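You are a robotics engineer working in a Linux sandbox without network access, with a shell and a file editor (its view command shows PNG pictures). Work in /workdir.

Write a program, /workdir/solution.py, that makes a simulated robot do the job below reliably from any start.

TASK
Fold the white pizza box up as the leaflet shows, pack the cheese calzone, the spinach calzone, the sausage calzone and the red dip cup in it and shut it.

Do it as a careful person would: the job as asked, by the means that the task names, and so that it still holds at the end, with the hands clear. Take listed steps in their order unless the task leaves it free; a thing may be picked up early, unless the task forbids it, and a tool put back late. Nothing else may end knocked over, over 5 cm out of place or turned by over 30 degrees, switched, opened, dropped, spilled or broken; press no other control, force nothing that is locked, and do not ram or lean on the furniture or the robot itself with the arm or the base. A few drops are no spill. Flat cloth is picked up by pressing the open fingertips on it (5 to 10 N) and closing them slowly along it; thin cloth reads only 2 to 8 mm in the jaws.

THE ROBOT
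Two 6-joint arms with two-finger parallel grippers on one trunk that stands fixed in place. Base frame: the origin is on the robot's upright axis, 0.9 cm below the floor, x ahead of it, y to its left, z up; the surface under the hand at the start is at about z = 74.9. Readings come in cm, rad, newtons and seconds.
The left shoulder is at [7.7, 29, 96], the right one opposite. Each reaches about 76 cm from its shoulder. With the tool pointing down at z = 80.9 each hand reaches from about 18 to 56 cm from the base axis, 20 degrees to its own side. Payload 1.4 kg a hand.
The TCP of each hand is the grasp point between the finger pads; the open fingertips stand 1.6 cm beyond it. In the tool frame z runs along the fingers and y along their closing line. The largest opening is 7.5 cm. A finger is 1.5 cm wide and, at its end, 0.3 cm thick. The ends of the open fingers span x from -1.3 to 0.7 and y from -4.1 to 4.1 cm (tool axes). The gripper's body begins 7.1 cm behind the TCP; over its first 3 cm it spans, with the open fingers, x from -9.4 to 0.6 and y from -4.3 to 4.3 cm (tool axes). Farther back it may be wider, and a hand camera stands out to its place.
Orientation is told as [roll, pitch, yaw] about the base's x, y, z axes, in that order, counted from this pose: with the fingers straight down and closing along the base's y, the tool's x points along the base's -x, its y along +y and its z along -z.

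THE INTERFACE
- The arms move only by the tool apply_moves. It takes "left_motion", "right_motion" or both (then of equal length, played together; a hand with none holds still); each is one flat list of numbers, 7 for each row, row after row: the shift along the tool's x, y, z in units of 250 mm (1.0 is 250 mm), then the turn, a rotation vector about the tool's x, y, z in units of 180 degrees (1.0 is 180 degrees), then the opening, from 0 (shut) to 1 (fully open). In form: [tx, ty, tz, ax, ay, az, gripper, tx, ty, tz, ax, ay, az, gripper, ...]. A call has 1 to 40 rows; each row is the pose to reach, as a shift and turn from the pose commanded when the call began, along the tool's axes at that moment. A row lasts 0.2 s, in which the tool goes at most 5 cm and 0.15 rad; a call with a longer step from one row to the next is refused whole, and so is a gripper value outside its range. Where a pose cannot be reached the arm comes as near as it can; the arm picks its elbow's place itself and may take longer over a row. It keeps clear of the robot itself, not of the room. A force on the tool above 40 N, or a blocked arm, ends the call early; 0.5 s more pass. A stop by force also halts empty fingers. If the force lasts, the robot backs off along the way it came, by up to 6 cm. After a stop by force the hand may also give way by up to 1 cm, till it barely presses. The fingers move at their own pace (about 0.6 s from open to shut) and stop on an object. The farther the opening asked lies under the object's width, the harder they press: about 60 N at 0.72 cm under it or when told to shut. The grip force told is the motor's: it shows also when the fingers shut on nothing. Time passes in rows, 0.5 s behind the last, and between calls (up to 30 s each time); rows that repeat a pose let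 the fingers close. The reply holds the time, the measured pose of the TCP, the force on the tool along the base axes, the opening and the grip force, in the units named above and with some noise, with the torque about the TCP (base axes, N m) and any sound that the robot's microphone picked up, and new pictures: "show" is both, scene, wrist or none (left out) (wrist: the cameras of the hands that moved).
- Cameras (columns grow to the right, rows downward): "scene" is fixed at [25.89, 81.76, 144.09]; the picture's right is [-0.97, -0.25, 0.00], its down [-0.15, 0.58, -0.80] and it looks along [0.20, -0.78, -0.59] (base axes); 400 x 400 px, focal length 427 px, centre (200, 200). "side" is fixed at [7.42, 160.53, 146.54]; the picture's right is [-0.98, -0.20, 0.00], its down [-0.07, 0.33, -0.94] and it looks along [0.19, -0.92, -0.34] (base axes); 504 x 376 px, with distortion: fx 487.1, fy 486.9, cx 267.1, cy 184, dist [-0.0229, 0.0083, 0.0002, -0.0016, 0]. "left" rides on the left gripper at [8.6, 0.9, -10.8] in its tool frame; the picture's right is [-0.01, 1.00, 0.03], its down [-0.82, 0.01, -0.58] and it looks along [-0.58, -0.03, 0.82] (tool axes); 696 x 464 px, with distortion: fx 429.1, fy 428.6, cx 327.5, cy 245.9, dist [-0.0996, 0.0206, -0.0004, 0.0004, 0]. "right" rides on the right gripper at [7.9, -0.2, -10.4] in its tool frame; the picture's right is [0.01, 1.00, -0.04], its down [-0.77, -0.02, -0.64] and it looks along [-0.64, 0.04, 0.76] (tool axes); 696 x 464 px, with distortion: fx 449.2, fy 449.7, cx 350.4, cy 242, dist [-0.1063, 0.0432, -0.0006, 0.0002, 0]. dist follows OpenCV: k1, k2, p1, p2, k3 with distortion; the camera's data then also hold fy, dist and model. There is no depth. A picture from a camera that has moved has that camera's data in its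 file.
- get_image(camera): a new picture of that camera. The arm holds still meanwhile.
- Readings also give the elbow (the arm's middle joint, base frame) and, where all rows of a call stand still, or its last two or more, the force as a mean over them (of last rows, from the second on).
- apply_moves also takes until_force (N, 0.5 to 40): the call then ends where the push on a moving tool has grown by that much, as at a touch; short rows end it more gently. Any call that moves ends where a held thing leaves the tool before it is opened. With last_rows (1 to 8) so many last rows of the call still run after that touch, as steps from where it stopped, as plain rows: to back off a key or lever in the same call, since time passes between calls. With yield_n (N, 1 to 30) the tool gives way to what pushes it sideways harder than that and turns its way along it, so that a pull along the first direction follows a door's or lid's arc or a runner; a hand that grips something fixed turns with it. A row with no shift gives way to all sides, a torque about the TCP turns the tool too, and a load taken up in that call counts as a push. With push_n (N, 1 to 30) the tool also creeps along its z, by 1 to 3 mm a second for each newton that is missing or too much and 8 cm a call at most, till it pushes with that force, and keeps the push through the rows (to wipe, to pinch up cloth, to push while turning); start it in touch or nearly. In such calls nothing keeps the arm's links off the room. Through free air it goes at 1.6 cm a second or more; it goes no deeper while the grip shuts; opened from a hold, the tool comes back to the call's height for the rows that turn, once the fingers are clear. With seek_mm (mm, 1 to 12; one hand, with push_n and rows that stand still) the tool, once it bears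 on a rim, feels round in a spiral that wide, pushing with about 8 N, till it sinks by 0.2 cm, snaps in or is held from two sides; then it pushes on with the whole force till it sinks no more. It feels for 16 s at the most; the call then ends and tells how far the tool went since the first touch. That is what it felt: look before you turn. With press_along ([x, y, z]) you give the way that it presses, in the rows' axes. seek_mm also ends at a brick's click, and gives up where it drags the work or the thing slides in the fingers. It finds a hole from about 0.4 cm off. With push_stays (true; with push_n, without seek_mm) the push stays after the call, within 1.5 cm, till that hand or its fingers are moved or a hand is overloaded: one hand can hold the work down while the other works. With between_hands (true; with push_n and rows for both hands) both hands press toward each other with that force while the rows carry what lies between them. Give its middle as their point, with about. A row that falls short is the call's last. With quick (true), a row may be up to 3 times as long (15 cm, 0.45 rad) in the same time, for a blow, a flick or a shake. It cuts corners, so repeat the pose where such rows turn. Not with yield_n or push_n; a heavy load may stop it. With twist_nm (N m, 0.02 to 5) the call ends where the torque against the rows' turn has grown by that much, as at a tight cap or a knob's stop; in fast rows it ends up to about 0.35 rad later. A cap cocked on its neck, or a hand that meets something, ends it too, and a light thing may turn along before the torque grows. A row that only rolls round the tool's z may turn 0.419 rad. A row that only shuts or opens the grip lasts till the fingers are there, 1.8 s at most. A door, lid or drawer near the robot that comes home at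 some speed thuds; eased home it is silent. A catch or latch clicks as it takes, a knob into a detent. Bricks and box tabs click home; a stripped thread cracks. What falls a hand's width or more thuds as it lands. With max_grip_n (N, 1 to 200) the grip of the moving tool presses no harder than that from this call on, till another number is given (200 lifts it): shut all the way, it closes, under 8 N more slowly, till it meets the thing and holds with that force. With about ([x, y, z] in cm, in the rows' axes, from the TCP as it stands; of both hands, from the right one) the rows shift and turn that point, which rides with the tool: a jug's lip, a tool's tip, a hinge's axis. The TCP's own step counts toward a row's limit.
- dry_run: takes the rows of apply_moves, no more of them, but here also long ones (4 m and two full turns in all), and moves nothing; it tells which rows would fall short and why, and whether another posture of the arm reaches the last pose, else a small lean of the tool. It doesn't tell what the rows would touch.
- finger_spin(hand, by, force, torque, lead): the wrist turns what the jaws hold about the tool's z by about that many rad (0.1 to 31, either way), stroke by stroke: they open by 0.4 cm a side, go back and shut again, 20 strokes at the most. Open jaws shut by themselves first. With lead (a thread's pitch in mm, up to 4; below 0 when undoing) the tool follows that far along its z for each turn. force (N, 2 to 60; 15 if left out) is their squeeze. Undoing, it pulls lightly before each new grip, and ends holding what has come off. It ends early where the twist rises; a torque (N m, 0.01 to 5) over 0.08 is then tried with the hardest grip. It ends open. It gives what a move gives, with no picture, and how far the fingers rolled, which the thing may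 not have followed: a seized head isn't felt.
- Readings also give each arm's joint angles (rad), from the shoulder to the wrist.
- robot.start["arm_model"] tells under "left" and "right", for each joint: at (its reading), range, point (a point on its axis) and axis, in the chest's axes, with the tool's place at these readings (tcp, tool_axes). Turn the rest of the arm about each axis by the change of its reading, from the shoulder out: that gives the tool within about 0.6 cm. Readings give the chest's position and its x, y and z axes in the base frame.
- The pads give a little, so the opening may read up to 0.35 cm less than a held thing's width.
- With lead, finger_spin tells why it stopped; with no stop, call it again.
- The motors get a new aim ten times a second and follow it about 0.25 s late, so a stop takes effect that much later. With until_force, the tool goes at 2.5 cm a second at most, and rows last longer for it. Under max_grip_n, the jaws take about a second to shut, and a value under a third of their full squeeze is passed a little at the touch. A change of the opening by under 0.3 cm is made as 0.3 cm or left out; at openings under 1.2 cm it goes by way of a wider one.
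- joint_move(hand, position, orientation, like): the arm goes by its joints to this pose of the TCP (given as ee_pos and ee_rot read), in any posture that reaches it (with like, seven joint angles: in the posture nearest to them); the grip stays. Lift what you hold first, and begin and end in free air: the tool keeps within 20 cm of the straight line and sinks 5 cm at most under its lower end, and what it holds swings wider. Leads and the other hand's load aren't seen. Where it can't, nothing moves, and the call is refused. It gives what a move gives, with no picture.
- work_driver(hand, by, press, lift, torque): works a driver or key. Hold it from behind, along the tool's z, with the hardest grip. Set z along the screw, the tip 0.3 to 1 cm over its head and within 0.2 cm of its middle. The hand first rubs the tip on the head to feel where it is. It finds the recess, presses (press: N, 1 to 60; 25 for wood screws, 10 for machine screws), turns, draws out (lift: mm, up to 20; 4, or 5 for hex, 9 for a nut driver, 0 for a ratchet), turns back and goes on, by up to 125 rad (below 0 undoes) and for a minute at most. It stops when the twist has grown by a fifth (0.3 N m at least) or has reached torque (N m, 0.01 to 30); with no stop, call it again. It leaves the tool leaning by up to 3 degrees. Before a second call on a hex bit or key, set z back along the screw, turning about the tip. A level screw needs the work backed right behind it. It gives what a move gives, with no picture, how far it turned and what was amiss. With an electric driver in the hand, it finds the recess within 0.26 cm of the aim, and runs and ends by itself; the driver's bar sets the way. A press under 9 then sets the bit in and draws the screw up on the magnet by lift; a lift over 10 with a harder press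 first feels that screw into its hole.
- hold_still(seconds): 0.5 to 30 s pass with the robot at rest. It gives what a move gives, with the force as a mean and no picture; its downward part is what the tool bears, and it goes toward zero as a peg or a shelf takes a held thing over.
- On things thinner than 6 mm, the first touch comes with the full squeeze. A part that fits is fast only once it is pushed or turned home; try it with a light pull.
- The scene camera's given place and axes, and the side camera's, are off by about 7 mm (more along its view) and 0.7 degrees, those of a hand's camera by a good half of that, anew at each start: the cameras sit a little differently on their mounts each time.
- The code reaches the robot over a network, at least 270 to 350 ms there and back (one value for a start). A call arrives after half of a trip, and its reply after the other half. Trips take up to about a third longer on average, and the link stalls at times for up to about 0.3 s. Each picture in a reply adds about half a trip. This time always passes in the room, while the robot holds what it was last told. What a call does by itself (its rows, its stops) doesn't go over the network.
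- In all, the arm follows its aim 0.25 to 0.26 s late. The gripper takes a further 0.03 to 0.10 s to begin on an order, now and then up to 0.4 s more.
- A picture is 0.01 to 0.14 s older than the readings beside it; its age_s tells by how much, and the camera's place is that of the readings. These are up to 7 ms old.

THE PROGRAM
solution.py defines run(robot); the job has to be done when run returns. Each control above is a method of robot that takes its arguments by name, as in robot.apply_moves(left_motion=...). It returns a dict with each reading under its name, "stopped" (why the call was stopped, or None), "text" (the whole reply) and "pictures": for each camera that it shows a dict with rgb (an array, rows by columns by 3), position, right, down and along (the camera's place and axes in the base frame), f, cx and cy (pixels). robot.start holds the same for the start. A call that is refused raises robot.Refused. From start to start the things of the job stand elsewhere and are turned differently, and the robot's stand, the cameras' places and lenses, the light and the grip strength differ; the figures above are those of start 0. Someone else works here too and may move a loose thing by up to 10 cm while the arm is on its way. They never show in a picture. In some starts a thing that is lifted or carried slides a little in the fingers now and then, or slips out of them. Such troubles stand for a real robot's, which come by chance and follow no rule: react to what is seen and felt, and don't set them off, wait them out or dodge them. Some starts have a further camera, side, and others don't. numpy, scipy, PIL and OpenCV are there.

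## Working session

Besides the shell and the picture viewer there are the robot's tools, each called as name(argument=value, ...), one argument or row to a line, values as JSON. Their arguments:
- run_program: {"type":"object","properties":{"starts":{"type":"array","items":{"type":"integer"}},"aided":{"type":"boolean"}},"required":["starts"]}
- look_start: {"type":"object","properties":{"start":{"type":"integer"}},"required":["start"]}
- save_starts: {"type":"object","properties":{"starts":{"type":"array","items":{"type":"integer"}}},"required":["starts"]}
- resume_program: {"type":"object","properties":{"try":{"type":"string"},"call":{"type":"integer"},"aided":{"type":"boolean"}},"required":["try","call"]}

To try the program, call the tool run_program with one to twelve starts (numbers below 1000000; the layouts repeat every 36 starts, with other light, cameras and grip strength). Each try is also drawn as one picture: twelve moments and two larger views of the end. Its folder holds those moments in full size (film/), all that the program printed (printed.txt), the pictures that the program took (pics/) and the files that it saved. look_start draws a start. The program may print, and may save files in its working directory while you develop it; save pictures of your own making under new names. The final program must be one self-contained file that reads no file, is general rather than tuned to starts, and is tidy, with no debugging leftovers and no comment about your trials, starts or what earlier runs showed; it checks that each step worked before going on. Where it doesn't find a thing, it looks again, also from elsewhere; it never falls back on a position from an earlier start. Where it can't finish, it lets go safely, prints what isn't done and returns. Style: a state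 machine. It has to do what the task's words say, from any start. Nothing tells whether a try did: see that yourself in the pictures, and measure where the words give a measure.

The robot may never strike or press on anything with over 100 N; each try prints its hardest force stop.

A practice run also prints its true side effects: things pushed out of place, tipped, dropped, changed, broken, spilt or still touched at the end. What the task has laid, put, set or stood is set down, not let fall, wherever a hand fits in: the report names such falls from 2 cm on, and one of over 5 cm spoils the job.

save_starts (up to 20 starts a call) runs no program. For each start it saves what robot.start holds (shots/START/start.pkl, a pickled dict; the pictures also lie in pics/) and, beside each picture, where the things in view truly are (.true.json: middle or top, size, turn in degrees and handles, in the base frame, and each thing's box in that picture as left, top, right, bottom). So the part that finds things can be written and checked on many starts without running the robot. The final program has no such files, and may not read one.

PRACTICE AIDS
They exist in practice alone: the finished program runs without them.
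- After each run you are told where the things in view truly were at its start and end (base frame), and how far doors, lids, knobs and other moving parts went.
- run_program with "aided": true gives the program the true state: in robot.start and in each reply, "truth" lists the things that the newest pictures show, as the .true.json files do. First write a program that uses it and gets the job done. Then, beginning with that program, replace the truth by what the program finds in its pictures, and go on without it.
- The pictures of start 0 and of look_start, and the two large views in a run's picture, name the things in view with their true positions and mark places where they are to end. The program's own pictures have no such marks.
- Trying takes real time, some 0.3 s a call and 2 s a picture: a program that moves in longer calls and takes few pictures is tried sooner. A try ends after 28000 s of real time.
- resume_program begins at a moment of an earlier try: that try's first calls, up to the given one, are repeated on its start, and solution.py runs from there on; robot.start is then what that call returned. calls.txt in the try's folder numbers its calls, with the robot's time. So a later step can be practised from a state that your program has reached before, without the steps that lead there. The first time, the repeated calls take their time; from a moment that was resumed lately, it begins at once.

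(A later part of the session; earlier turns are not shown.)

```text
truly, parts that move: white pizza box right back ear turns from 90 (shut) to 0 (open) degrees: 0 at the start, -21.9 to 170 on the way, 89.5 at the end; white pizza box right lid wing turns from 90 (shut) to 0 (open) degrees: 0 at the start, 0 to 166.7 on the way, 89.5 at the end; white pizza box right side turns from 90 (shut) to 0 (open) degrees: 0 at the start, 0 to 144.4 on the way, 89.6 at the end; white pizza box right front ear turns from 90 (shut) to 0 (open) degrees: -0 at the start, -21.9 to 147.8 on the way, 89.6 at the end; white pizza box back wall turns from 90 (shut) to 0 (open) degrees: -0 at the start, -7.3 to 90.5 on the way, 87.5 at the end; white pizza box front wall turns from 90 (shut) to 0 (open) degrees: -0 at the start, -1.2 to 91.7 on the way, 89.6 at the end; white pizza box lid turns from 90 (shut) to 0 (open) degrees: 0 at the start, -3.8 to 93.7 on the way, 90.9 at the end; white pizza box wall top turns from 90 (shut) to 0 (open) degrees: -0 at the start, -0.5 to 80.6 on the way, 80.2 at the end
[698] END CHECK faults 0 cpu 252

start 401: the program ran to its end; ended at 2172 s after 673 calls; force stops 0; side effects: none; picture: runs/093_start401/film.png
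truly, at the start (base frame, cm): white pizza box middle [33.0, 17.0, 75.0], turned -177.0 degrees; cheese calzone middle [51.8, 42.2, 75.9], turned -169.0 degrees; white pizza box inside top [33.0, 16.8, 75.2], turned -177.0 degrees; spinach calzone middle [38.9, -45.2, 75.9], turned 125.0 degrees; sausage calzone middle [24.7, 43.5, 75.9], turned 169.0 degrees; red dip cup middle [41.9, -27.5, 76.2], turned -160.0 degrees; white pizza box right lid wing middle [22.6, -10.1, 75.0], turned to 0.0 degrees (shut 90.0, open 0.0); white pizza box lid middle [34.3, -9.1, 75.0], turned to 0.0 degrees (shut 90.0, open 0.0); white pizza box right back ear middle [20.9, 3.1, 75.0], turned to 0.0 degrees (shut 90.0, open 0.0); white pizza box back wall middle [33.7, 3.6, 75.0], turned to -0.0 degrees (shut 90.0, open 0.0); white pizza box lid flap middle [35.0, -21.5, 75.0], turned to 0.0 degrees (shut 90.0, open 0.0); white pizza box right side middle [20.2, 16.3, 75.0], turned to 0.0 degrees (shut 90.0, open 0.0); white pizza box left lid wing middle [46.2, -8.9, 75.0], turned to 0.0 degrees (shut 90.0, open 0.0); white pizza box front wall middle [32.3, 30.3, 75.0], turned to -0.0 degrees (shut 90.0, open 0.0); white pizza box right front ear middle [19.5, 29.5, 75.0], turned to -0.0 degrees (shut 90.0, open 0.0); white pizza box left back ear middle [46.5, 4.4, 75.0], turned to 0.0 degrees (shut 90.0, open 0.0)
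truly, at the end (base frame, cm): white pizza box middle [43.3, 14.4, 75.0], turned 180.0 degrees; cheese calzone middle [38.3, 18.0, 76.2], turned 89.0 degrees; white pizza box inside top [43.3, 14.2, 75.2], turned 180.0 degrees; spinach calzone middle [48.6, 10.3, 76.2], turned -91.0 degrees; sausage calzone middle [46.3, 19.6, 76.2], turned 1.0 degrees; red dip cup middle [37.9, 8.6, 76.5], turned 169.0 degrees; white pizza box right front ear middle [36.0, 24.7, 77.7], turned to 89.6 degrees (shut 90.0, open 0.0); white pizza box wall top middle [43.3, 24.7, 80.4], turned to 81.8 degrees (shut 90.0, open 0.0); white pizza box front wall middle [43.3, 25.0, 77.7], turned to 89.5 degrees (shut 90.0, open 0.0); white pizza box inner wall middle [43.3, 24.3, 77.8], turned to 97.3 degrees (shut 90.0, open 0.0); white pizza box lid flap middle [43.3, 23.9, 77.7], turned to 86.3 degrees (shut 90.0, open 0.0); white pizza box right side middle [33.1, 14.4, 77.7], turned to 89.6 degrees (shut 90.0, open 0.0); white pizza box left front ear middle [50.5, 24.7, 77.7], turned to 89.6 degrees (shut 90.0, open 0.0); white pizza box right lid wing middle [33.5, 14.0, 78.0], turned to 89.0 degrees (shut 90.0, open 0.0); white pizza box lid middle [43.3, 13.7, 80.1], turned to 93.5 degrees (shut 90.0, open 0.0); filling hopper middle [59.4, -62.2, 78.1], turned 94.0 degrees
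truly, parts that move: white pizza box right lid wing turns from 90 (shut) to 0 (open) degrees: 0 at the start, 0 to 157.3 on the way, 89 at the end; white pizza box lid turns from 90 (shut) to 0 (open) degrees: 0 at the start, -3.6 to 93.5 on the way, 93.5 at the end; white pizza box right back ear turns from 90 (shut) to 0 (open) degrees: 0 at the start, -12.5 to 169.8 on the way, 89.6 at the end; white pizza box back wall turns from 90 (shut) to 0 (open) degrees: -0 at the start, -0.1 to 90.5 on the way, 87.7 at the end; white pizza box lid flap turns from 90 (shut) to 0 (open) degrees: 0 at the start, 0 to 136.9 on the way, 86.3 at the end; white pizza box right side turns from 90 (shut) to 0 (open) degrees: 0 at the start, 0 to 140.7 on the way, 89.6 at the end; white pizza box left lid wing turns from 90 (shut) to 0 (open) degrees: 0 at the start, 0 to 161.3 on the way, 91.6 at the end; white pizza box front wall turns from 90 (shut) to 0 (open) degrees: -0 at the start, -1.1 to 91.7 on the way, 89.5 at the end
[673] END CHECK faults 0 cpu 238

start 403: the program ran to its end; ended at 1866 s after 588 calls; force stops 0; side effects: none; picture: runs/093_start403/film.png
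truly, at the start (base frame, cm): white pizza box middle [44.5, 5.7, 73.8], turned 165.0 degrees; cheese calzone middle [34.0, 35.0, 74.7], turned 25.0 degrees; white pizza box inside top [44.4, 5.5, 74.0], turned 165.0 degrees; spinach calzone middle [49.7, 50.0, 74.7], turned -79.0 degrees; sausage calzone middle [58.2, -32.2, 74.7], turned 52.0 degrees; red dip cup middle [56.1, -42.5, 75.0], turned 37.0 degrees; white pizza box right front ear middle [35.6, 21.9, 73.8], turned to -0.0 degrees (shut 90.0, open 0.0); white pizza box right side middle [32.1, 9.1, 73.8], turned to 0.0 degrees (shut 90.0, open 0.0); white pizza box front wall middle [48.0, 18.6, 73.8], turned to -0.0 degrees (shut 90.0, open 0.0); white pizza box wall top middle [48.8, 21.4, 73.8], turned to -0.0 degrees (shut 90.0, open 0.0); white pizza box inner wall middle [49.6, 24.3, 73.8], turned to 0.0 degrees (shut 90.0, open 0.0); white pizza box lid flap middle [34.2, -31.4, 73.8], turned to 0.0 degrees (shut 90.0, open 0.0); white pizza box right back ear middle [28.6, -3.7, 73.8], turned to 0.0 degrees (shut 90.0, open 0.0); white pizza box left front ear middle [60.3, 15.1, 73.8], turned to -0.0 degrees (shut 90.0, open 0.0); white pizza box back wall middle [40.9, -7.1, 73.8], turned to -0.0 degrees (shut 90.0, open 0.0); white pizza box left side middle [56.8, 2.3, 73.8], turned to 0.0 degrees (shut 90.0, open 0.0)
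truly, at the end (base frame, cm): white pizza box middle [43.6, 14.3, 73.8], turned 178.0 degrees; cheese calzone middle [39.5, 8.8, 75.0], turned -3.0 degrees; white pizza box inside top [43.6, 14.2, 74.0], turned 178.0 degrees; spinach calzone middle [38.5, 17.0, 75.0], turned 88.0 degrees; sausage calzone middle [46.6, 19.5, 75.0], turned 174.0 degrees; red dip cup middle [48.3, 8.6, 75.3], turned -174.0 degrees; white pizza box right front ear middle [36.7, 24.9, 76.5], turned to 89.6 degrees (shut 90.0, open 0.0); white pizza box wall top middle [43.9, 24.7, 79.2], turned to 81.8 degrees (shut 90.0, open 0.0); white pizza box front wall middle [43.9, 25.0, 76.5], turned to 89.5 degrees (shut 90.0, open 0.0); white pizza box inner wall middle [43.9, 24.3, 76.6], turned to 97.3 degrees (shut 90.0, open 0.0); white pizza box lid flap middle [43.9, 23.9, 76.2], turned to 85.9 degrees (shut 90.0, open 0.0); white pizza box right side middle [33.5, 14.6, 76.5], turned to 89.6 degrees (shut 90.0, open 0.0); white pizza box right lid wing middle [33.9, 14.2, 76.7], turned to 89.7 degrees (shut 90.0, open 0.0); white pizza box left front ear middle [51.1, 24.5, 76.5], turned to 89.6 degrees (shut 90.0, open 0.0); white pizza box lid middle [43.6, 13.6, 78.8], turned to 94.0 degrees (shut 90.0, open 0.0); white pizza box left lid wing middle [53.2, 13.7, 76.7], turned to 93.7 degrees (shut 90.0, open 0.0)
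truly, parts that move: white pizza box right front ear turns from 90 (shut) to 0 (open) degrees: -0 at the start, -27.7 to 151.6 on the way, 89.6 at the end; white pizza box right side turns from 90 (shut) to 0 (open) degrees: 0 at the start, 0 to 146.3 on the way, 89.6 at the end; white pizza box front wall turns from 90 (shut) to 0 (open) degrees: -0 at the start, -0.1 to 91.6 on the way, 89.5 at the end; white pizza box wall top turns from 90 (shut) to 0 (open) degrees: -0 at the start, -0.4 to 82.2 on the way, 81.8 at the end; white pizza box inner wall turns from 90 (shut) to 0 (open) degrees: 0 at the start, 0 to 124.4 on the way, 97.3 at the end; white pizza box lid flap turns from 90 (shut) to 0 (open) degrees: 0 at the start, 0 to 121.6 on the way, 85.9 at the end; white pizza box right back ear turns from 90 (shut) to 0 (open) degrees: 0 at the start, -27.7 to 163.6 on the way, 89.5 at the end; white pizza box left front ear turns from 90 (shut) to 0 (open) degrees: -0 at the start, -7.9 to 150.4 on the way, 89.6 at the end
[588] END CHECK faults 0 cpu 204

start 405: the program ran to its end; ended at 2559 s after 810 calls; force stops 0; side effects: none; picture: runs/093_start405/film.png
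truly, at the start (base frame, cm): white pizza box middle [47.8, 8.9, 75.0], turned 175.0 degrees; cheese calzone middle [28.6, 37.3, 75.9], turned 103.0 degrees; white pizza box inside top [47.8, 8.7, 75.2], turned 175.0 degrees; spinach calzone middle [31.0, 51.6, 75.9], turned -177.0 degrees; sausage calzone middle [48.8, -47.2, 75.9], turned -160.0 degrees; red dip cup middle [33.2, -33.5, 76.2], turned 53.0 degrees; white pizza box right side middle [35.0, 10.1, 75.0], turned to 0.0 degrees (shut 90.0, open 0.0); white pizza box right front ear middle [36.3, 23.3, 75.0], turned to -0.0 degrees (shut 90.0, open 0.0); white pizza box right back ear middle [33.8, -3.1, 75.0], turned to 0.0 degrees (shut 90.0, open 0.0); white pizza box front wall middle [49.1, 22.1, 75.0], turned to -0.0 degrees (shut 90.0, open 0.0); white pizza box lid flap middle [44.1, -29.4, 75.0], turned to 0.0 degrees (shut 90.0, open 0.0); white pizza box wall top middle [49.3, 25.1, 75.0], turned to -0.0 degrees (shut 90.0, open 0.0); white pizza box inner wall middle [49.6, 28.0, 75.0], turned to 0.0 degrees (shut 90.0, open 0.0); white pizza box back wall middle [46.5, -4.4, 75.0], turned to -0.0 degrees (shut 90.0, open 0.0); filling hopper middle [51.4, -59.3, 78.1], turned 64.0 degrees; white pizza box right lid wing middle [33.5, -16.4, 75.0], turned to 0.0 degrees (shut 90.0, open 0.0)
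truly, at the end (base frame, cm): white pizza box middle [44.0, 6.8, 75.0], turned -179.0 degrees; cheese calzone middle [38.7, 11.0, 76.2], turned 91.0 degrees; white pizza box inside top [44.0, 6.6, 75.2], turned -179.0 degrees; spinach calzone middle [46.7, 13.6, 76.2], turned 179.0 degrees; sausage calzone middle [49.6, 3.4, 76.2], turned -91.0 degrees; red dip cup middle [38.6, 1.4, 76.5], turned 176.0 degrees; white pizza box lid flap middle [43.8, 15.2, 91.3], turned to -17.4 degrees (shut 90.0, open 0.0); filling hopper middle [51.4, -59.3, 78.1], turned 64.0 degrees; white pizza box right front ear middle [36.6, 16.9, 77.7], turned to 89.6 degrees (shut 90.0, open 0.0); white pizza box wall top middle [43.8, 17.1, 80.4], turned to 82.0 degrees (shut 90.0, open 0.0); white pizza box front wall middle [43.8, 17.4, 77.7], turned to 89.5 degrees (shut 90.0, open 0.0); white pizza box inner wall middle [43.8, 16.7, 77.8], turned to 97.2 degrees (shut 90.0, open 0.0); white pizza box left front ear middle [51.0, 17.3, 77.7], turned to 89.6 degrees (shut 90.0, open 0.0); white pizza box right lid wing middle [34.3, 5.7, 83.3], turned to 89.7 degrees (shut 90.0, open 0.0); yellow finger guard middle [61.6, -60.1, 78.0], turned 65.0 degrees; white pizza box right side middle [33.9, 6.5, 77.7], turned to 90.7 degrees (shut 90.0, open 0.0)
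truly, parts that move: white pizza box right side turns from 90 (shut) to 0 (open) degrees: 0 at the start, 0 to 141.7 on the way, 90.7 at the end; white pizza box right front ear turns from 90 (shut) to 0 (open) degrees: -0 at the start, -14.8 to 152.7 on the way, 89.6 at the end; white pizza box right back ear turns from 90 (shut) to 0 (open) degrees: 0 at the start, -14.7 to 167.8 on the way, 89.4 at the end; white pizza box front wall turns from 90 (shut) to 0 (open) degrees: -0 at the start, -2.4 to 91.2 on the way, 89.5 at the end; white pizza box lid flap turns from 90 (shut) to 0 (open) degrees: 0 at the start, -68.4 to 122.1 on the way, -17.4 at the end; white pizza box wall top turns from 90 (shut) to 0 (open) degrees: -0 at the start, -0.4 to 82.3 on the way, 82 at the end; white pizza box inner wall turns from 90 (shut) to 0 (open) degrees: 0 at the start, 0 to 124.4 on the way, 97.2 at the end; white pizza box back wall turns from 90 (shut) to 0 (open) degrees: -0 at the start, -0.5 to 90.5 on the way, 84.5 at the end
Not done: shut the lid, check the shut box. Last trouble: the box has moved.
[810] END SHUT faults 1 cpu 321

start 406: the program ran to its end; ended at 2074 s after 648 calls; force stops 0; side effects: none; picture: runs/093_start406/film.png
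truly, at the start (base frame, cm): white pizza box middle [42.4, 15.9, 74.4], turned 144.0 degrees; cheese calzone middle [41.8, 49.5, 75.3], turned 107.0 degrees; white pizza box inside top [42.3, 15.8, 74.6], turned 144.0 degrees; spinach calzone middle [42.8, -36.3, 75.3], turned -169.0 degrees; sausage calzone middle [74.8, 34.9, 75.3], turned -80.0 degrees; red dip cup middle [58.1, -22.7, 75.6], turned -137.0 degrees; filling hopper middle [34.2, -64.0, 77.5], turned 76.0 degrees; yellow finger guard middle [41.0, -65.7, 77.4], turned 76.0 degrees; white pizza box right front ear middle [39.8, 34.2, 74.4], turned to -0.0 degrees (shut 90.0, open 0.0); yellow finger guard middle [44.9, -66.6, 77.4], turned 76.0 degrees; slotted block middle [42.9, -66.1, 75.2], turned 76.0 degrees; white pizza box lid flap middle [19.7, -15.2, 74.4], turned to 0.0 degrees (shut 90.0, open 0.0); white pizza box left lid wing middle [36.3, -12.4, 74.4], turned to 0.0 degrees (shut 90.0, open 0.0); white pizza box right side middle [32.0, 23.5, 74.4], turned to 0.0 degrees (shut 90.0, open 0.0); catch pan middle [54.9, -66.1, 75.3], turned 73.0 degrees; white pizza box lid middle [27.0, -5.2, 74.4], turned to 0.0 degrees (shut 90.0, open 0.0)
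truly, at the end (base frame, cm): white pizza box middle [43.7, 14.8, 74.4], turned 179.0 degrees; cheese calzone middle [40.8, 9.0, 75.6], turned -1.0 degrees; white pizza box inside top [43.7, 14.6, 74.6], turned 179.0 degrees; sausage calzone middle [49.1, 11.6, 75.6], turned 89.0 degrees; red dip cup middle [49.1, 19.7, 75.9], turned 160.0 degrees; white pizza box right front ear middle [36.6, 25.3, 77.1], turned to 89.6 degrees (shut 90.0, open 0.0); filling hopper middle [34.2, -64.0, 77.5], turned 76.0 degrees; white pizza box wall top middle [43.9, 25.2, 79.8], turned to 81.0 degrees (shut 90.0, open 0.0); white pizza box front wall middle [43.9, 25.5, 77.1], turned to 89.5 degrees (shut 90.0, open 0.0); white pizza box inner wall middle [43.8, 24.8, 77.2], turned to 98.1 degrees (shut 90.0, open 0.0); yellow finger guard middle [41.0, -65.7, 77.4], turned 76.0 degrees; white pizza box lid flap middle [43.8, 24.3, 76.9], turned to 85.8 degrees (shut 90.0, open 0.0); yellow finger guard middle [44.9, -66.6, 77.4], turned 76.0 degrees; slotted block middle [42.9, -66.1, 75.2], turned 76.0 degrees; white pizza box right side middle [33.5, 15.0, 77.1], turned to 89.6 degrees (shut 90.0, open 0.0); white pizza box right lid wing middle [34.0, 14.6, 77.3], turned to 90.3 degrees (shut 90.0, open 0.0)
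truly, parts that move: white pizza box right front ear turns from 90 (shut) to 0 (open) degrees: -0 at the start, -27.9 to 171 on the way, 89.6 at the end; white pizza box lid flap turns from 90 (shut) to 0 (open) degrees: 0 at the start, 0 to 115.4 on the way, 85.8 at the end; white pizza box left lid wing turns from 90 (shut) to 0 (open) degrees: 0 at the start, 0 to 172 on the way, 99.5 at the end; white pizza box right side turns from 90 (shut) to 0 (open) degrees: 0 at the start, 0 to 146.8 on the way, 89.6 at the end; white pizza box lid turns from 90 (shut) to 0 (open) degrees: 0 at the start, -3.5 to 94.1 on the way, 94.1 at the end; white pizza box inner wall turns from 90 (shut) to 0 (open) degrees: 0 at the start, 0 to 125.2 on the way, 98.1 at the end; white pizza box right back ear turns from 90 (shut) to 0 (open) degrees: 0 at the start, -27.9 to 172 on the way, 89.8 at the end; white pizza box back wall turns from 90 (shut) to 0 (open) degrees: -0 at the start, -0.2 to 90.5 on the way, 87.8 at the end
[648] END CHECK faults 0 cpu 224

start 407: the program ran to its end; ended at 2195 s after 674 calls; force stops 0; side effects: calzone meat was dropped, not set down; sausage calzone was let fall 6 cm into its place; picture: runs/093_start407/film.png
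truly, at the start (base frame, cm): white pizza box middle [35.1, 24.9, 74.3], turned -179.0 degrees; cheese calzone middle [57.2, -20.5, 75.1], turned 58.0 degrees; white pizza box inside top [35.1, 24.8, 74.4], turned -179.0 degrees; spinach calzone middle [48.1, 52.4, 75.1], turned 96.0 degrees; sausage calzone middle [30.3, 55.9, 75.1], turned -27.0 degrees; red dip cup middle [35.5, -21.8, 75.4], turned -22.0 degrees; white pizza box right side middle [22.3, 24.7, 74.3], turned to 0.0 degrees (shut 90.0, open 0.0); white pizza box right front ear middle [22.1, 38.0, 74.3], turned to -0.0 degrees (shut 90.0, open 0.0); white pizza box front wall middle [34.9, 38.2, 74.3], turned to -0.0 degrees (shut 90.0, open 0.0); white pizza box lid flap middle [35.8, -13.5, 74.3], turned to 0.0 degrees (shut 90.0, open 0.0); white pizza box wall top middle [34.9, 41.2, 74.3], turned to -0.0 degrees (shut 90.0, open 0.0); white pizza box inner wall middle [34.8, 44.2, 74.3], turned to 0.0 degrees (shut 90.0, open 0.0); white pizza box right back ear middle [22.6, 11.5, 74.3], turned to 0.0 degrees (shut 90.0, open 0.0); white pizza box back wall middle [35.4, 11.6, 74.3], turned to -0.0 degrees (shut 90.0, open 0.0); white pizza box left side middle [48.0, 25.1, 74.3], turned to 0.0 degrees (shut 90.0, open 0.0); white pizza box left front ear middle [47.7, 38.4, 74.3], turned to -0.0 degrees (shut 90.0, open 0.0)
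truly, at the end (base frame, cm): white pizza box middle [40.2, 6.3, 74.3], turned 177.0 degrees; cheese calzone middle [37.1, 0.7, 75.4], turned 177.0 degrees; white pizza box inside top [40.2, 6.2, 74.4], turned 177.0 degrees; spinach calzone middle [43.5, 11.4, 76.5], turned -7.0 degrees; sausage calzone middle [38.3, 11.1, 75.4], turned -7.0 degrees; red dip cup middle [45.3, 0.0, 75.7], turned 37.0 degrees; white pizza box right front ear middle [33.5, 17.0, 76.9], turned to 89.6 degrees (shut 90.0, open 0.0); white pizza box wall top middle [40.8, 16.7, 79.6], turned to 80.7 degrees (shut 90.0, open 0.0); white pizza box front wall middle [40.8, 17.0, 76.9], turned to 89.5 degrees (shut 90.0, open 0.0); white pizza box lid flap middle [40.7, 15.9, 77.8], turned to 88.4 degrees (shut 90.0, open 0.0); white pizza box inner wall middle [40.7, 16.3, 77.1], turned to 98.4 degrees (shut 90.0, open 0.0); white pizza box left front ear middle [48.0, 16.3, 76.9], turned to 89.6 degrees (shut 90.0, open 0.0); white pizza box right lid wing middle [30.5, 6.5, 77.7], turned to 89.8 degrees (shut 90.0, open 0.0); white pizza box right side middle [30.1, 6.9, 76.9], turned to 89.6 degrees (shut 90.0, open 0.0); white pizza box lid middle [40.2, 5.6, 79.8], turned to 91.1 degrees (shut 90.0, open 0.0); filling hopper middle [64.5, -55.1, 77.4], turned 96.0 degrees
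truly, parts that move: white pizza box right side turns from 90 (shut) to 0 (open) degrees: 0 at the start, 0 to 145.2 on the way, 89.6 at the end; white pizza box right front ear turns from 90 (shut) to 0 (open) degrees: -0 at the start, -24.6 to 172 on the way, 89.6 at the end; white pizza box front wall turns from 90 (shut) to 0 (open) degrees: -0 at the start, -13 to 90.8 on the way, 89.5 at the end; white pizza box lid flap turns from 90 (shut) to 0 (open) degrees: 0 at the start, 0 to 136.3 on the way, 88.4 at the end; white pizza box wall top turns from 90 (shut) to 0 (open) degrees: -0 at the start, -0 to 81.7 on the way, 80.7 at the end; white pizza box inner wall turns from 90 (shut) to 0 (open) degrees: 0 at the start, 0 to 124.3 on the way, 98.4 at the end; white pizza box right back ear turns from 90 (shut) to 0 (open) degrees: 0 at the start, -24.6 to 172 on the way, 89.9 at the end; white pizza box back wall turns from 90 (shut) to 0 (open) degrees: -0 at the start, -0.7 to 90.5 on the way, 87.5 at the end
[674] END CHECK faults 1 cpu 256

start 408: the program ran to its end; ended at 2661 s after 845 calls; force stops 0; side effects: none; picture: runs/093_start408/film.png
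truly, at the start (base frame, cm): white pizza box middle [38.2, 0.2, 74.5], turned 161.0 degrees; cheese calzone middle [32.9, -48.0, 75.4], turned 39.0 degrees; white pizza box inside top [38.2, 0.1, 74.7], turned 161.0 degrees; spinach calzone middle [47.1, 36.2, 75.4], turned -89.0 degrees; sausage calzone middle [70.1, 27.4, 75.4], turned -158.0 degrees; red dip cup middle [45.0, -43.1, 75.7], turned -61.0 degrees; white pizza box back wall middle [33.8, -12.3, 74.5], turned to -0.0 degrees (shut 90.0, open 0.0); white pizza box lid middle [29.5, -24.4, 74.5], turned to 0.0 degrees (shut 90.0, open 0.0); white pizza box right lid wing middle [18.3, -20.8, 74.5], turned to 0.0 degrees (shut 90.0, open 0.0); white pizza box right back ear middle [21.7, -8.0, 74.5], turned to 0.0 degrees (shut 90.0, open 0.0); white pizza box left lid wing middle [40.5, -28.7, 74.5], turned to 0.0 degrees (shut 90.0, open 0.0); white pizza box left back ear middle [45.9, -16.5, 74.5], turned to 0.0 degrees (shut 90.0, open 0.0); white pizza box lid flap middle [25.4, -36.0, 74.5], turned to 0.0 degrees (shut 90.0, open 0.0); white pizza box right side middle [26.1, 4.5, 74.5], turned to 0.0 degrees (shut 90.0, open 0.0); white pizza box right front ear middle [30.6, 17.0, 74.5], turned to -0.0 degrees (shut 90.0, open 0.0); white pizza box left side middle [50.3, -4.0, 74.5], turned to 0.0 degrees (shut 90.0, open 0.0)
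truly, at the end (base frame, cm): white pizza box middle [39.3, -1.1, 74.5], turned 177.0 degrees; cheese calzone middle [44.4, -5.3, 75.7], turned 88.0 degrees; white pizza box inside top [39.3, -1.3, 74.7], turned 177.0 degrees; spinach calzone middle [42.0, 4.7, 75.7], turned 176.0 degrees; sausage calzone middle [33.9, 2.5, 75.7], turned 90.0 degrees; red dip cup middle [34.0, -6.9, 76.0], turned -63.0 degrees; filling hopper middle [40.9, -70.9, 77.6], turned 83.0 degrees; white pizza box right back ear middle [31.6, -11.1, 77.2], turned to 89.2 degrees (shut 90.0, open 0.0); white pizza box back wall middle [38.8, -12.0, 77.2], turned to 84.3 degrees (shut 90.0, open 0.0); white pizza box lid flap middle [39.7, 7.3, 90.9], turned to -8.2 degrees (shut 90.0, open 0.0); white pizza box right front ear middle [32.6, 9.6, 77.2], turned to 89.6 degrees (shut 90.0, open 0.0); white pizza box wall top middle [39.8, 9.2, 79.9], turned to 81.1 degrees (shut 90.0, open 0.0); white pizza box front wall middle [39.8, 9.6, 77.2], turned to 89.5 degrees (shut 90.0, open 0.0); white pizza box inner wall middle [39.8, 8.9, 77.3], turned to 98.0 degrees (shut 90.0, open 0.0); white pizza box left back ear middle [46.0, -11.8, 77.2], turned to 89.2 degrees (shut 90.0, open 0.0); white pizza box lid middle [39.2, -3.4, 84.7], turned to 67.0 degrees (shut 90.0, open 0.0)
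truly, parts that move: white pizza box back wall turns from 90 (shut) to 0 (open) degrees: -0 at the start, -0.4 to 90.5 on the way, 84.3 at the end; white pizza box lid turns from 90 (shut) to 0 (open) degrees: 0 at the start, -3.5 to 93.6 on the way, 67 at the end; white pizza box right lid wing turns from 90 (shut) to 0 (open) degrees: 0 at the start, 0 to 172 on the way, 89.4 at the end; white pizza box right back ear turns from 90 (shut) to 0 (open) degrees: 0 at the start, -33.2 to 172 on the way, 89.2 at the end; white pizza box left lid wing turns from 90 (shut) to 0 (open) degrees: 0 at the start, 0 to 156.7 on the way, 88.6 at the end; white pizza box left back ear turns from 90 (shut) to 0 (open) degrees: 0 at the start, -8.4 to 162.7 on the way, 89.2 at the end; white pizza box lid flap turns from 90 (shut) to 0 (open) degrees: 0 at the start, -59.4 to 122.6 on the way, -8.2 at the end; white pizza box right side turns from 90 (shut) to 0 (open) degrees: 0 at the start, 0 to 148.3 on the way, 89.5 at the end
Not done: shut the lid, check the shut box. Last trouble: it did not work in several tries.
[845] END SHUT faults 0 cpu 325

start 415: the program ran to its end; ended at 2665 s after 870 calls; force stops 1, the hardest at 42 N; side effects: none; picture: runs/093_start415/film.png
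truly, at the start (base frame, cm): white pizza box middle [49.1, 9.8, 74.9], turned 173.0 degrees; cheese calzone middle [46.2, 35.3, 75.8], turned -166.0 degrees; white pizza box inside top [49.1, 9.6, 75.1], turned 173.0 degrees; spinach calzone middle [65.7, 48.4, 75.8], turned 109.0 degrees; sausage calzone middle [65.0, -41.9, 75.8], turned 44.0 degrees; red dip cup middle [66.8, -30.0, 76.1], turned -57.0 degrees; white pizza box lid flap middle [44.6, -28.4, 74.9], turned to 0.0 degrees (shut 90.0, open 0.0); white pizza box right front ear middle [37.9, 24.5, 74.9], turned to -0.0 degrees (shut 90.0, open 0.0); white pizza box right lid wing middle [34.3, -15.1, 74.9], turned to 0.0 degrees (shut 90.0, open 0.0); white pizza box inner wall middle [51.4, 28.9, 74.9], turned to -0.0 degrees (shut 90.0, open 0.0); white pizza box lid middle [46.0, -16.1, 74.9], turned to 0.0 degrees (shut 90.0, open 0.0); white pizza box wall top middle [51.0, 26.0, 74.9], turned to -0.0 degrees (shut 90.0, open 0.0); white pizza box front wall middle [50.7, 23.0, 74.9], turned to -0.0 degrees (shut 90.0, open 0.0); white pizza box right side middle [36.4, 11.3, 74.9], turned to 0.0 degrees (shut 90.0, open 0.0); white pizza box left lid wing middle [57.7, -17.9, 74.9], turned to 0.0 degrees (shut 90.0, open 0.0)
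truly, at the end (base frame, cm): white pizza box middle [42.3, 6.7, 74.9], turned 178.0 degrees; cheese calzone middle [44.9, 11.4, 76.1], turned -176.0 degrees; white pizza box inside top [42.3, 6.5, 75.1], turned 178.0 degrees; spinach calzone middle [39.3, 1.2, 76.1], turned -6.0 degrees; sausage calzone middle [47.4, 3.3, 76.1], turned -91.0 degrees; red dip cup middle [37.1, 12.1, 76.4], turned -37.0 degrees; white pizza box right front ear middle [35.4, 17.3, 77.6], turned to 89.6 degrees (shut 90.0, open 0.0); white pizza box wall top middle [42.6, 17.1, 80.3], turned to 82.1 degrees (shut 90.0, open 0.0); white pizza box front wall middle [42.6, 17.4, 77.6], turned to 89.5 degrees (shut 90.0, open 0.0); white pizza box inner wall middle [42.6, 16.7, 77.7], turned to 97.0 degrees (shut 90.0, open 0.0); white pizza box lid flap middle [42.6, 16.3, 77.4], turned to 88.2 degrees (shut 90.0, open 0.0); white pizza box left front ear middle [49.8, 16.8, 77.6], turned to 89.6 degrees (shut 90.0, open 0.0); white pizza box right side middle [32.1, 7.0, 77.6], turned to 89.6 degrees (shut 90.0, open 0.0); white pizza box right lid wing middle [32.6, 6.8, 77.8], turned to 89.8 degrees (shut 90.0, open 0.0); white pizza box lid middle [42.3, 6.2, 79.9], turned to 92.0 degrees (shut 90.0, open 0.0)
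truly, parts that move: white pizza box lid flap turns from 90 (shut) to 0 (open) degrees: 0 at the start, 0 to 128.7 on the way, 88.2 at the end; white pizza box right front ear turns from 90 (shut) to 0 (open) degrees: -0 at the start, -54.3 to 148.6 on the way, 89.6 at the end; white pizza box right lid wing turns from 90 (shut) to 0 (open) degrees: 0 at the start, 0 to 171.9 on the way, 89.8 at the end; white pizza box inner wall turns from 90 (shut) to 0 (open) degrees: -0 at the start, -0 to 126.3 on the way, 97 at the end; white pizza box lid turns from 90 (shut) to 0 (open) degrees: 0 at the start, -4.3 to 93.8 on the way, 92 at the end; white pizza box wall top turns from 90 (shut) to 0 (open) degrees: -0 at the start, -0.1 to 82.5 on the way, 82.1 at the end; white pizza box front wall turns from 90 (shut) to 0 (open) degrees: -0 at the start, -0.1 to 91.5 on the way, 89.5 at the end; white pizza box right side turns from 90 (shut) to 0 (open) degrees: 0 at the start, 0 to 155.2 on the way, 89.6 at the end
[870] END CHECK faults 1 cpu 291

start 424: the program ran to its end; ended at 2553 s after 805 calls; force stops 0; side effects: none; picture: runs/093_start424/film.png
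truly, at the start (base frame, cm): white pizza box middle [38.6, 10.2, 74.8], turned -160.0 degrees; cheese calzone middle [65.9, -23.8, 75.7], turned 93.0 degrees; white pizza box inside top [38.7, 10.0, 75.0], turned -160.0 degrees; spinach calzone middle [35.0, 40.5, 75.7], turned 86.0 degrees; sausage calzone middle [21.6, 43.5, 75.7], turned 126.0 degrees; red dip cup middle [39.1, -40.0, 76.0], turned 82.0 degrees; white pizza box right front ear middle [22.1, 18.3, 74.8], turned to -0.0 degrees (shut 90.0, open 0.0); white pizza box front wall middle [34.2, 22.7, 74.8], turned to -0.0 degrees (shut 90.0, open 0.0); white pizza box wall top middle [33.1, 25.5, 74.8], turned to -0.0 degrees (shut 90.0, open 0.0); white pizza box inner wall middle [32.2, 28.3, 74.8], turned to 0.0 degrees (shut 90.0, open 0.0); white pizza box right side middle [26.6, 5.9, 74.8], turned to 0.0 degrees (shut 90.0, open 0.0); white pizza box left front ear middle [46.2, 27.0, 74.8], turned to -0.0 degrees (shut 90.0, open 0.0); white pizza box right lid wing middle [36.5, -18.7, 74.8], turned to 0.0 degrees (shut 90.0, open 0.0); white pizza box left side middle [50.7, 14.5, 74.8], turned to 0.0 degrees (shut 90.0, open 0.0); white pizza box right back ear middle [31.1, -6.6, 74.8], turned to 0.0 degrees (shut 90.0, open 0.0); white pizza box back wall middle [43.1, -2.4, 74.8], turned to -0.0 degrees (shut 90.0, open 0.0)
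truly, at the end (base frame, cm): white pizza box middle [41.7, -3.7, 74.8], turned -167.0 degrees; cheese calzone middle [43.4, 2.4, 76.0], turned 14.0 degrees; white pizza box inside top [41.7, -3.9, 75.0], turned -167.0 degrees; spinach calzone middle [36.0, -1.5, 76.0], turned -77.0 degrees; sausage calzone middle [47.8, -5.8, 76.0], turned -78.0 degrees; red dip cup middle [37.5, -10.9, 76.3], turned 125.0 degrees; white pizza box right back ear middle [36.9, -15.4, 77.5], turned to 89.4 degrees (shut 90.0, open 0.0); white pizza box back wall middle [44.1, -14.4, 77.5], turned to 84.1 degrees (shut 90.0, open 0.0); white pizza box right lid wing middle [32.4, -6.8, 83.5], turned to 88.6 degrees (shut 90.0, open 0.0); white pizza box lid flap middle [39.9, 4.3, 91.5], turned to -6.3 degrees (shut 90.0, open 0.0); white pizza box wall top middle [39.5, 6.4, 80.2], turned to 80.8 degrees (shut 90.0, open 0.0); white pizza box lid middle [42.2, -6.0, 85.1], turned to 66.2 degrees (shut 90.0, open 0.0); white pizza box right side middle [31.8, -5.9, 77.5], turned to 89.4 degrees (shut 90.0, open 0.0); white pizza box front wall middle [39.4, 6.7, 77.5], turned to 89.5 degrees (shut 90.0, open 0.0); white pizza box right front ear middle [32.4, 4.8, 77.5], turned to 89.6 degrees (shut 90.0, open 0.0); white pizza box inner wall middle [39.5, 6.0, 77.7], turned to 98.4 degrees (shut 90.0, open 0.0)
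truly, parts that move: white pizza box right front ear turns from 90 (shut) to 0 (open) degrees: -0 at the start, -16.6 to 155.2 on the way, 89.6 at the end; white pizza box front wall turns from 90 (shut) to 0 (open) degrees: -0 at the start, -5.5 to 91 on the way, 89.5 at the end; white pizza box wall top turns from 90 (shut) to 0 (open) degrees: -0 at the start, -0.4 to 81 on the way, 80.8 at the end; white pizza box inner wall turns from 90 (shut) to 0 (open) degrees: 0 at the start, 0 to 123.7 on the way, 98.4 at the end; white pizza box right side turns from 90 (shut) to 0 (open) degrees: 0 at the start, 0 to 142.3 on the way, 89.4 at the end; white pizza box left front ear turns from 90 (shut) to 0 (open) degrees: -0 at the start, -9.2 to 159 on the way, 89.6 at the end; white pizza box right lid wing turns from 90 (shut) to 0 (open) degrees: 0 at the start, 0 to 158.7 on the way, 88.6 at the end; white pizza box left side turns from 90 (shut) to 0 (open) degrees: 0 at the start, 0 to 139.1 on the way, 89.4 at the end
Not done: shut the lid, check the shut box. Last trouble: it did not work in several tries.
[805] END SHUT faults 0 cpu 321

start 429: the program ran to its end; ended at 2195 s after 671 calls; force stops 2, the hardest at 151 N; side effects: none; picture: runs/093_start429/film.png
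truly, at the start (base frame, cm): white pizza box middle [42.6, 5.1, 73.7], turned 162.0 degrees; cheese calzone middle [72.1, 27.6, 74.5], turned -65.0 degrees; white pizza box inside top [42.5, 5.0, 73.8], turned 162.0 degrees; spinach calzone middle [57.3, 49.6, 74.5], turned 163.0 degrees; sausage calzone middle [21.4, -38.3, 74.5], turned 55.0 degrees; red dip cup middle [39.3, -42.6, 74.8], turned 166.0 degrees; white pizza box lid middle [34.6, -19.7, 73.7], turned to 0.0 degrees (shut 90.0, open 0.0); white pizza box right lid wing middle [23.2, -16.5, 73.7], turned to 0.0 degrees (shut 90.0, open 0.0); white pizza box back wall middle [38.5, -7.5, 73.7], turned to -0.0 degrees (shut 90.0, open 0.0); white pizza box right back ear middle [26.3, -3.6, 73.7], turned to 0.0 degrees (shut 90.0, open 0.0); white pizza box left lid wing middle [45.7, -23.7, 73.7], turned to 0.0 degrees (shut 90.0, open 0.0); white pizza box lid flap middle [30.8, -31.5, 73.7], turned to 0.0 degrees (shut 90.0, open 0.0); white pizza box left back ear middle [50.7, -11.4, 73.7], turned to 0.0 degrees (shut 90.0, open 0.0); white pizza box right side middle [30.4, 9.1, 73.7], turned to 0.0 degrees (shut 90.0, open 0.0); white pizza box left side middle [54.8, 1.2, 73.7], turned to 0.0 degrees (shut 90.0, open 0.0); white pizza box right front ear middle [34.4, 21.7, 73.7], turned to -0.0 degrees (shut 90.0, open 0.0)
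truly, at the end (base frame, cm): white pizza box middle [43.5, 13.5, 73.7], turned 179.0 degrees; cheese calzone middle [48.9, 10.4, 74.8], turned -87.0 degrees; white pizza box inside top [43.5, 13.3, 73.8], turned 179.0 degrees; spinach calzone middle [38.2, 16.0, 74.8], turned 83.0 degrees; sausage calzone middle [40.8, 7.5, 74.8], turned -179.0 degrees; red dip cup middle [48.8, 19.2, 75.1], turned 42.0 degrees; filling hopper middle [16.6, -57.0, 76.8], turned 85.0 degrees; white pizza box right front ear middle [36.4, 24.0, 76.3], turned to 89.6 degrees (shut 90.0, open 0.0); white pizza box wall top middle [43.6, 23.8, 79.0], turned to 80.8 degrees (shut 90.0, open 0.0); yellow finger guard middle [22.4, -68.4, 76.7], turned 66.0 degrees; white pizza box front wall middle [43.6, 24.2, 76.3], turned to 89.5 degrees (shut 90.0, open 0.0); yellow finger guard middle [26.1, -70.1, 76.7], turned 66.0 degrees; white pizza box inner wall middle [43.6, 23.5, 76.5], turned to 98.3 degrees (shut 90.0, open 0.0); white pizza box lid flap middle [43.6, 23.1, 76.1], turned to 87.5 degrees (shut 90.0, open 0.0); slotted block middle [24.3, -69.2, 74.4], turned 66.0 degrees; white pizza box right side middle [33.3, 13.7, 76.3], turned to 89.5 degrees (shut 90.0, open 0.0)
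truly, parts that move: white pizza box lid turns from 90 (shut) to 0 (open) degrees: 0 at the start, -3.4 to 92.6 on the way, 92.6 at the end; white pizza box right lid wing turns from 90 (shut) to 0 (open) degrees: 0 at the start, 0 to 172 on the way, 89.8 at the end; white pizza box back wall turns from 90 (shut) to 0 (open) degrees: -0 at the start, -0.3 to 90.5 on the way, 89.3 at the end; white pizza box right back ear turns from 90 (shut) to 0 (open) degrees: 0 at the start, -17.6 to 169 on the way, 89.6 at the end; white pizza box left lid wing turns from 90 (shut) to 0 (open) degrees: 0 at the start, 0 to 169.1 on the way, 95.8 at the end; white pizza box lid flap turns from 90 (shut) to 0 (open) degrees: 0 at the start, 0 to 129.1 on the way, 87.5 at the end; white pizza box left back ear turns from 90 (shut) to 0 (open) degrees: 0 at the start, -14.8 to 163.6 on the way, 89.6 at the end; white pizza box right side turns from 90 (shut) to 0 (open) degrees: 0 at the start, 0 to 142.6 on the way, 89.5 at the end
[671] END CHECK faults 3 cpu 262
```

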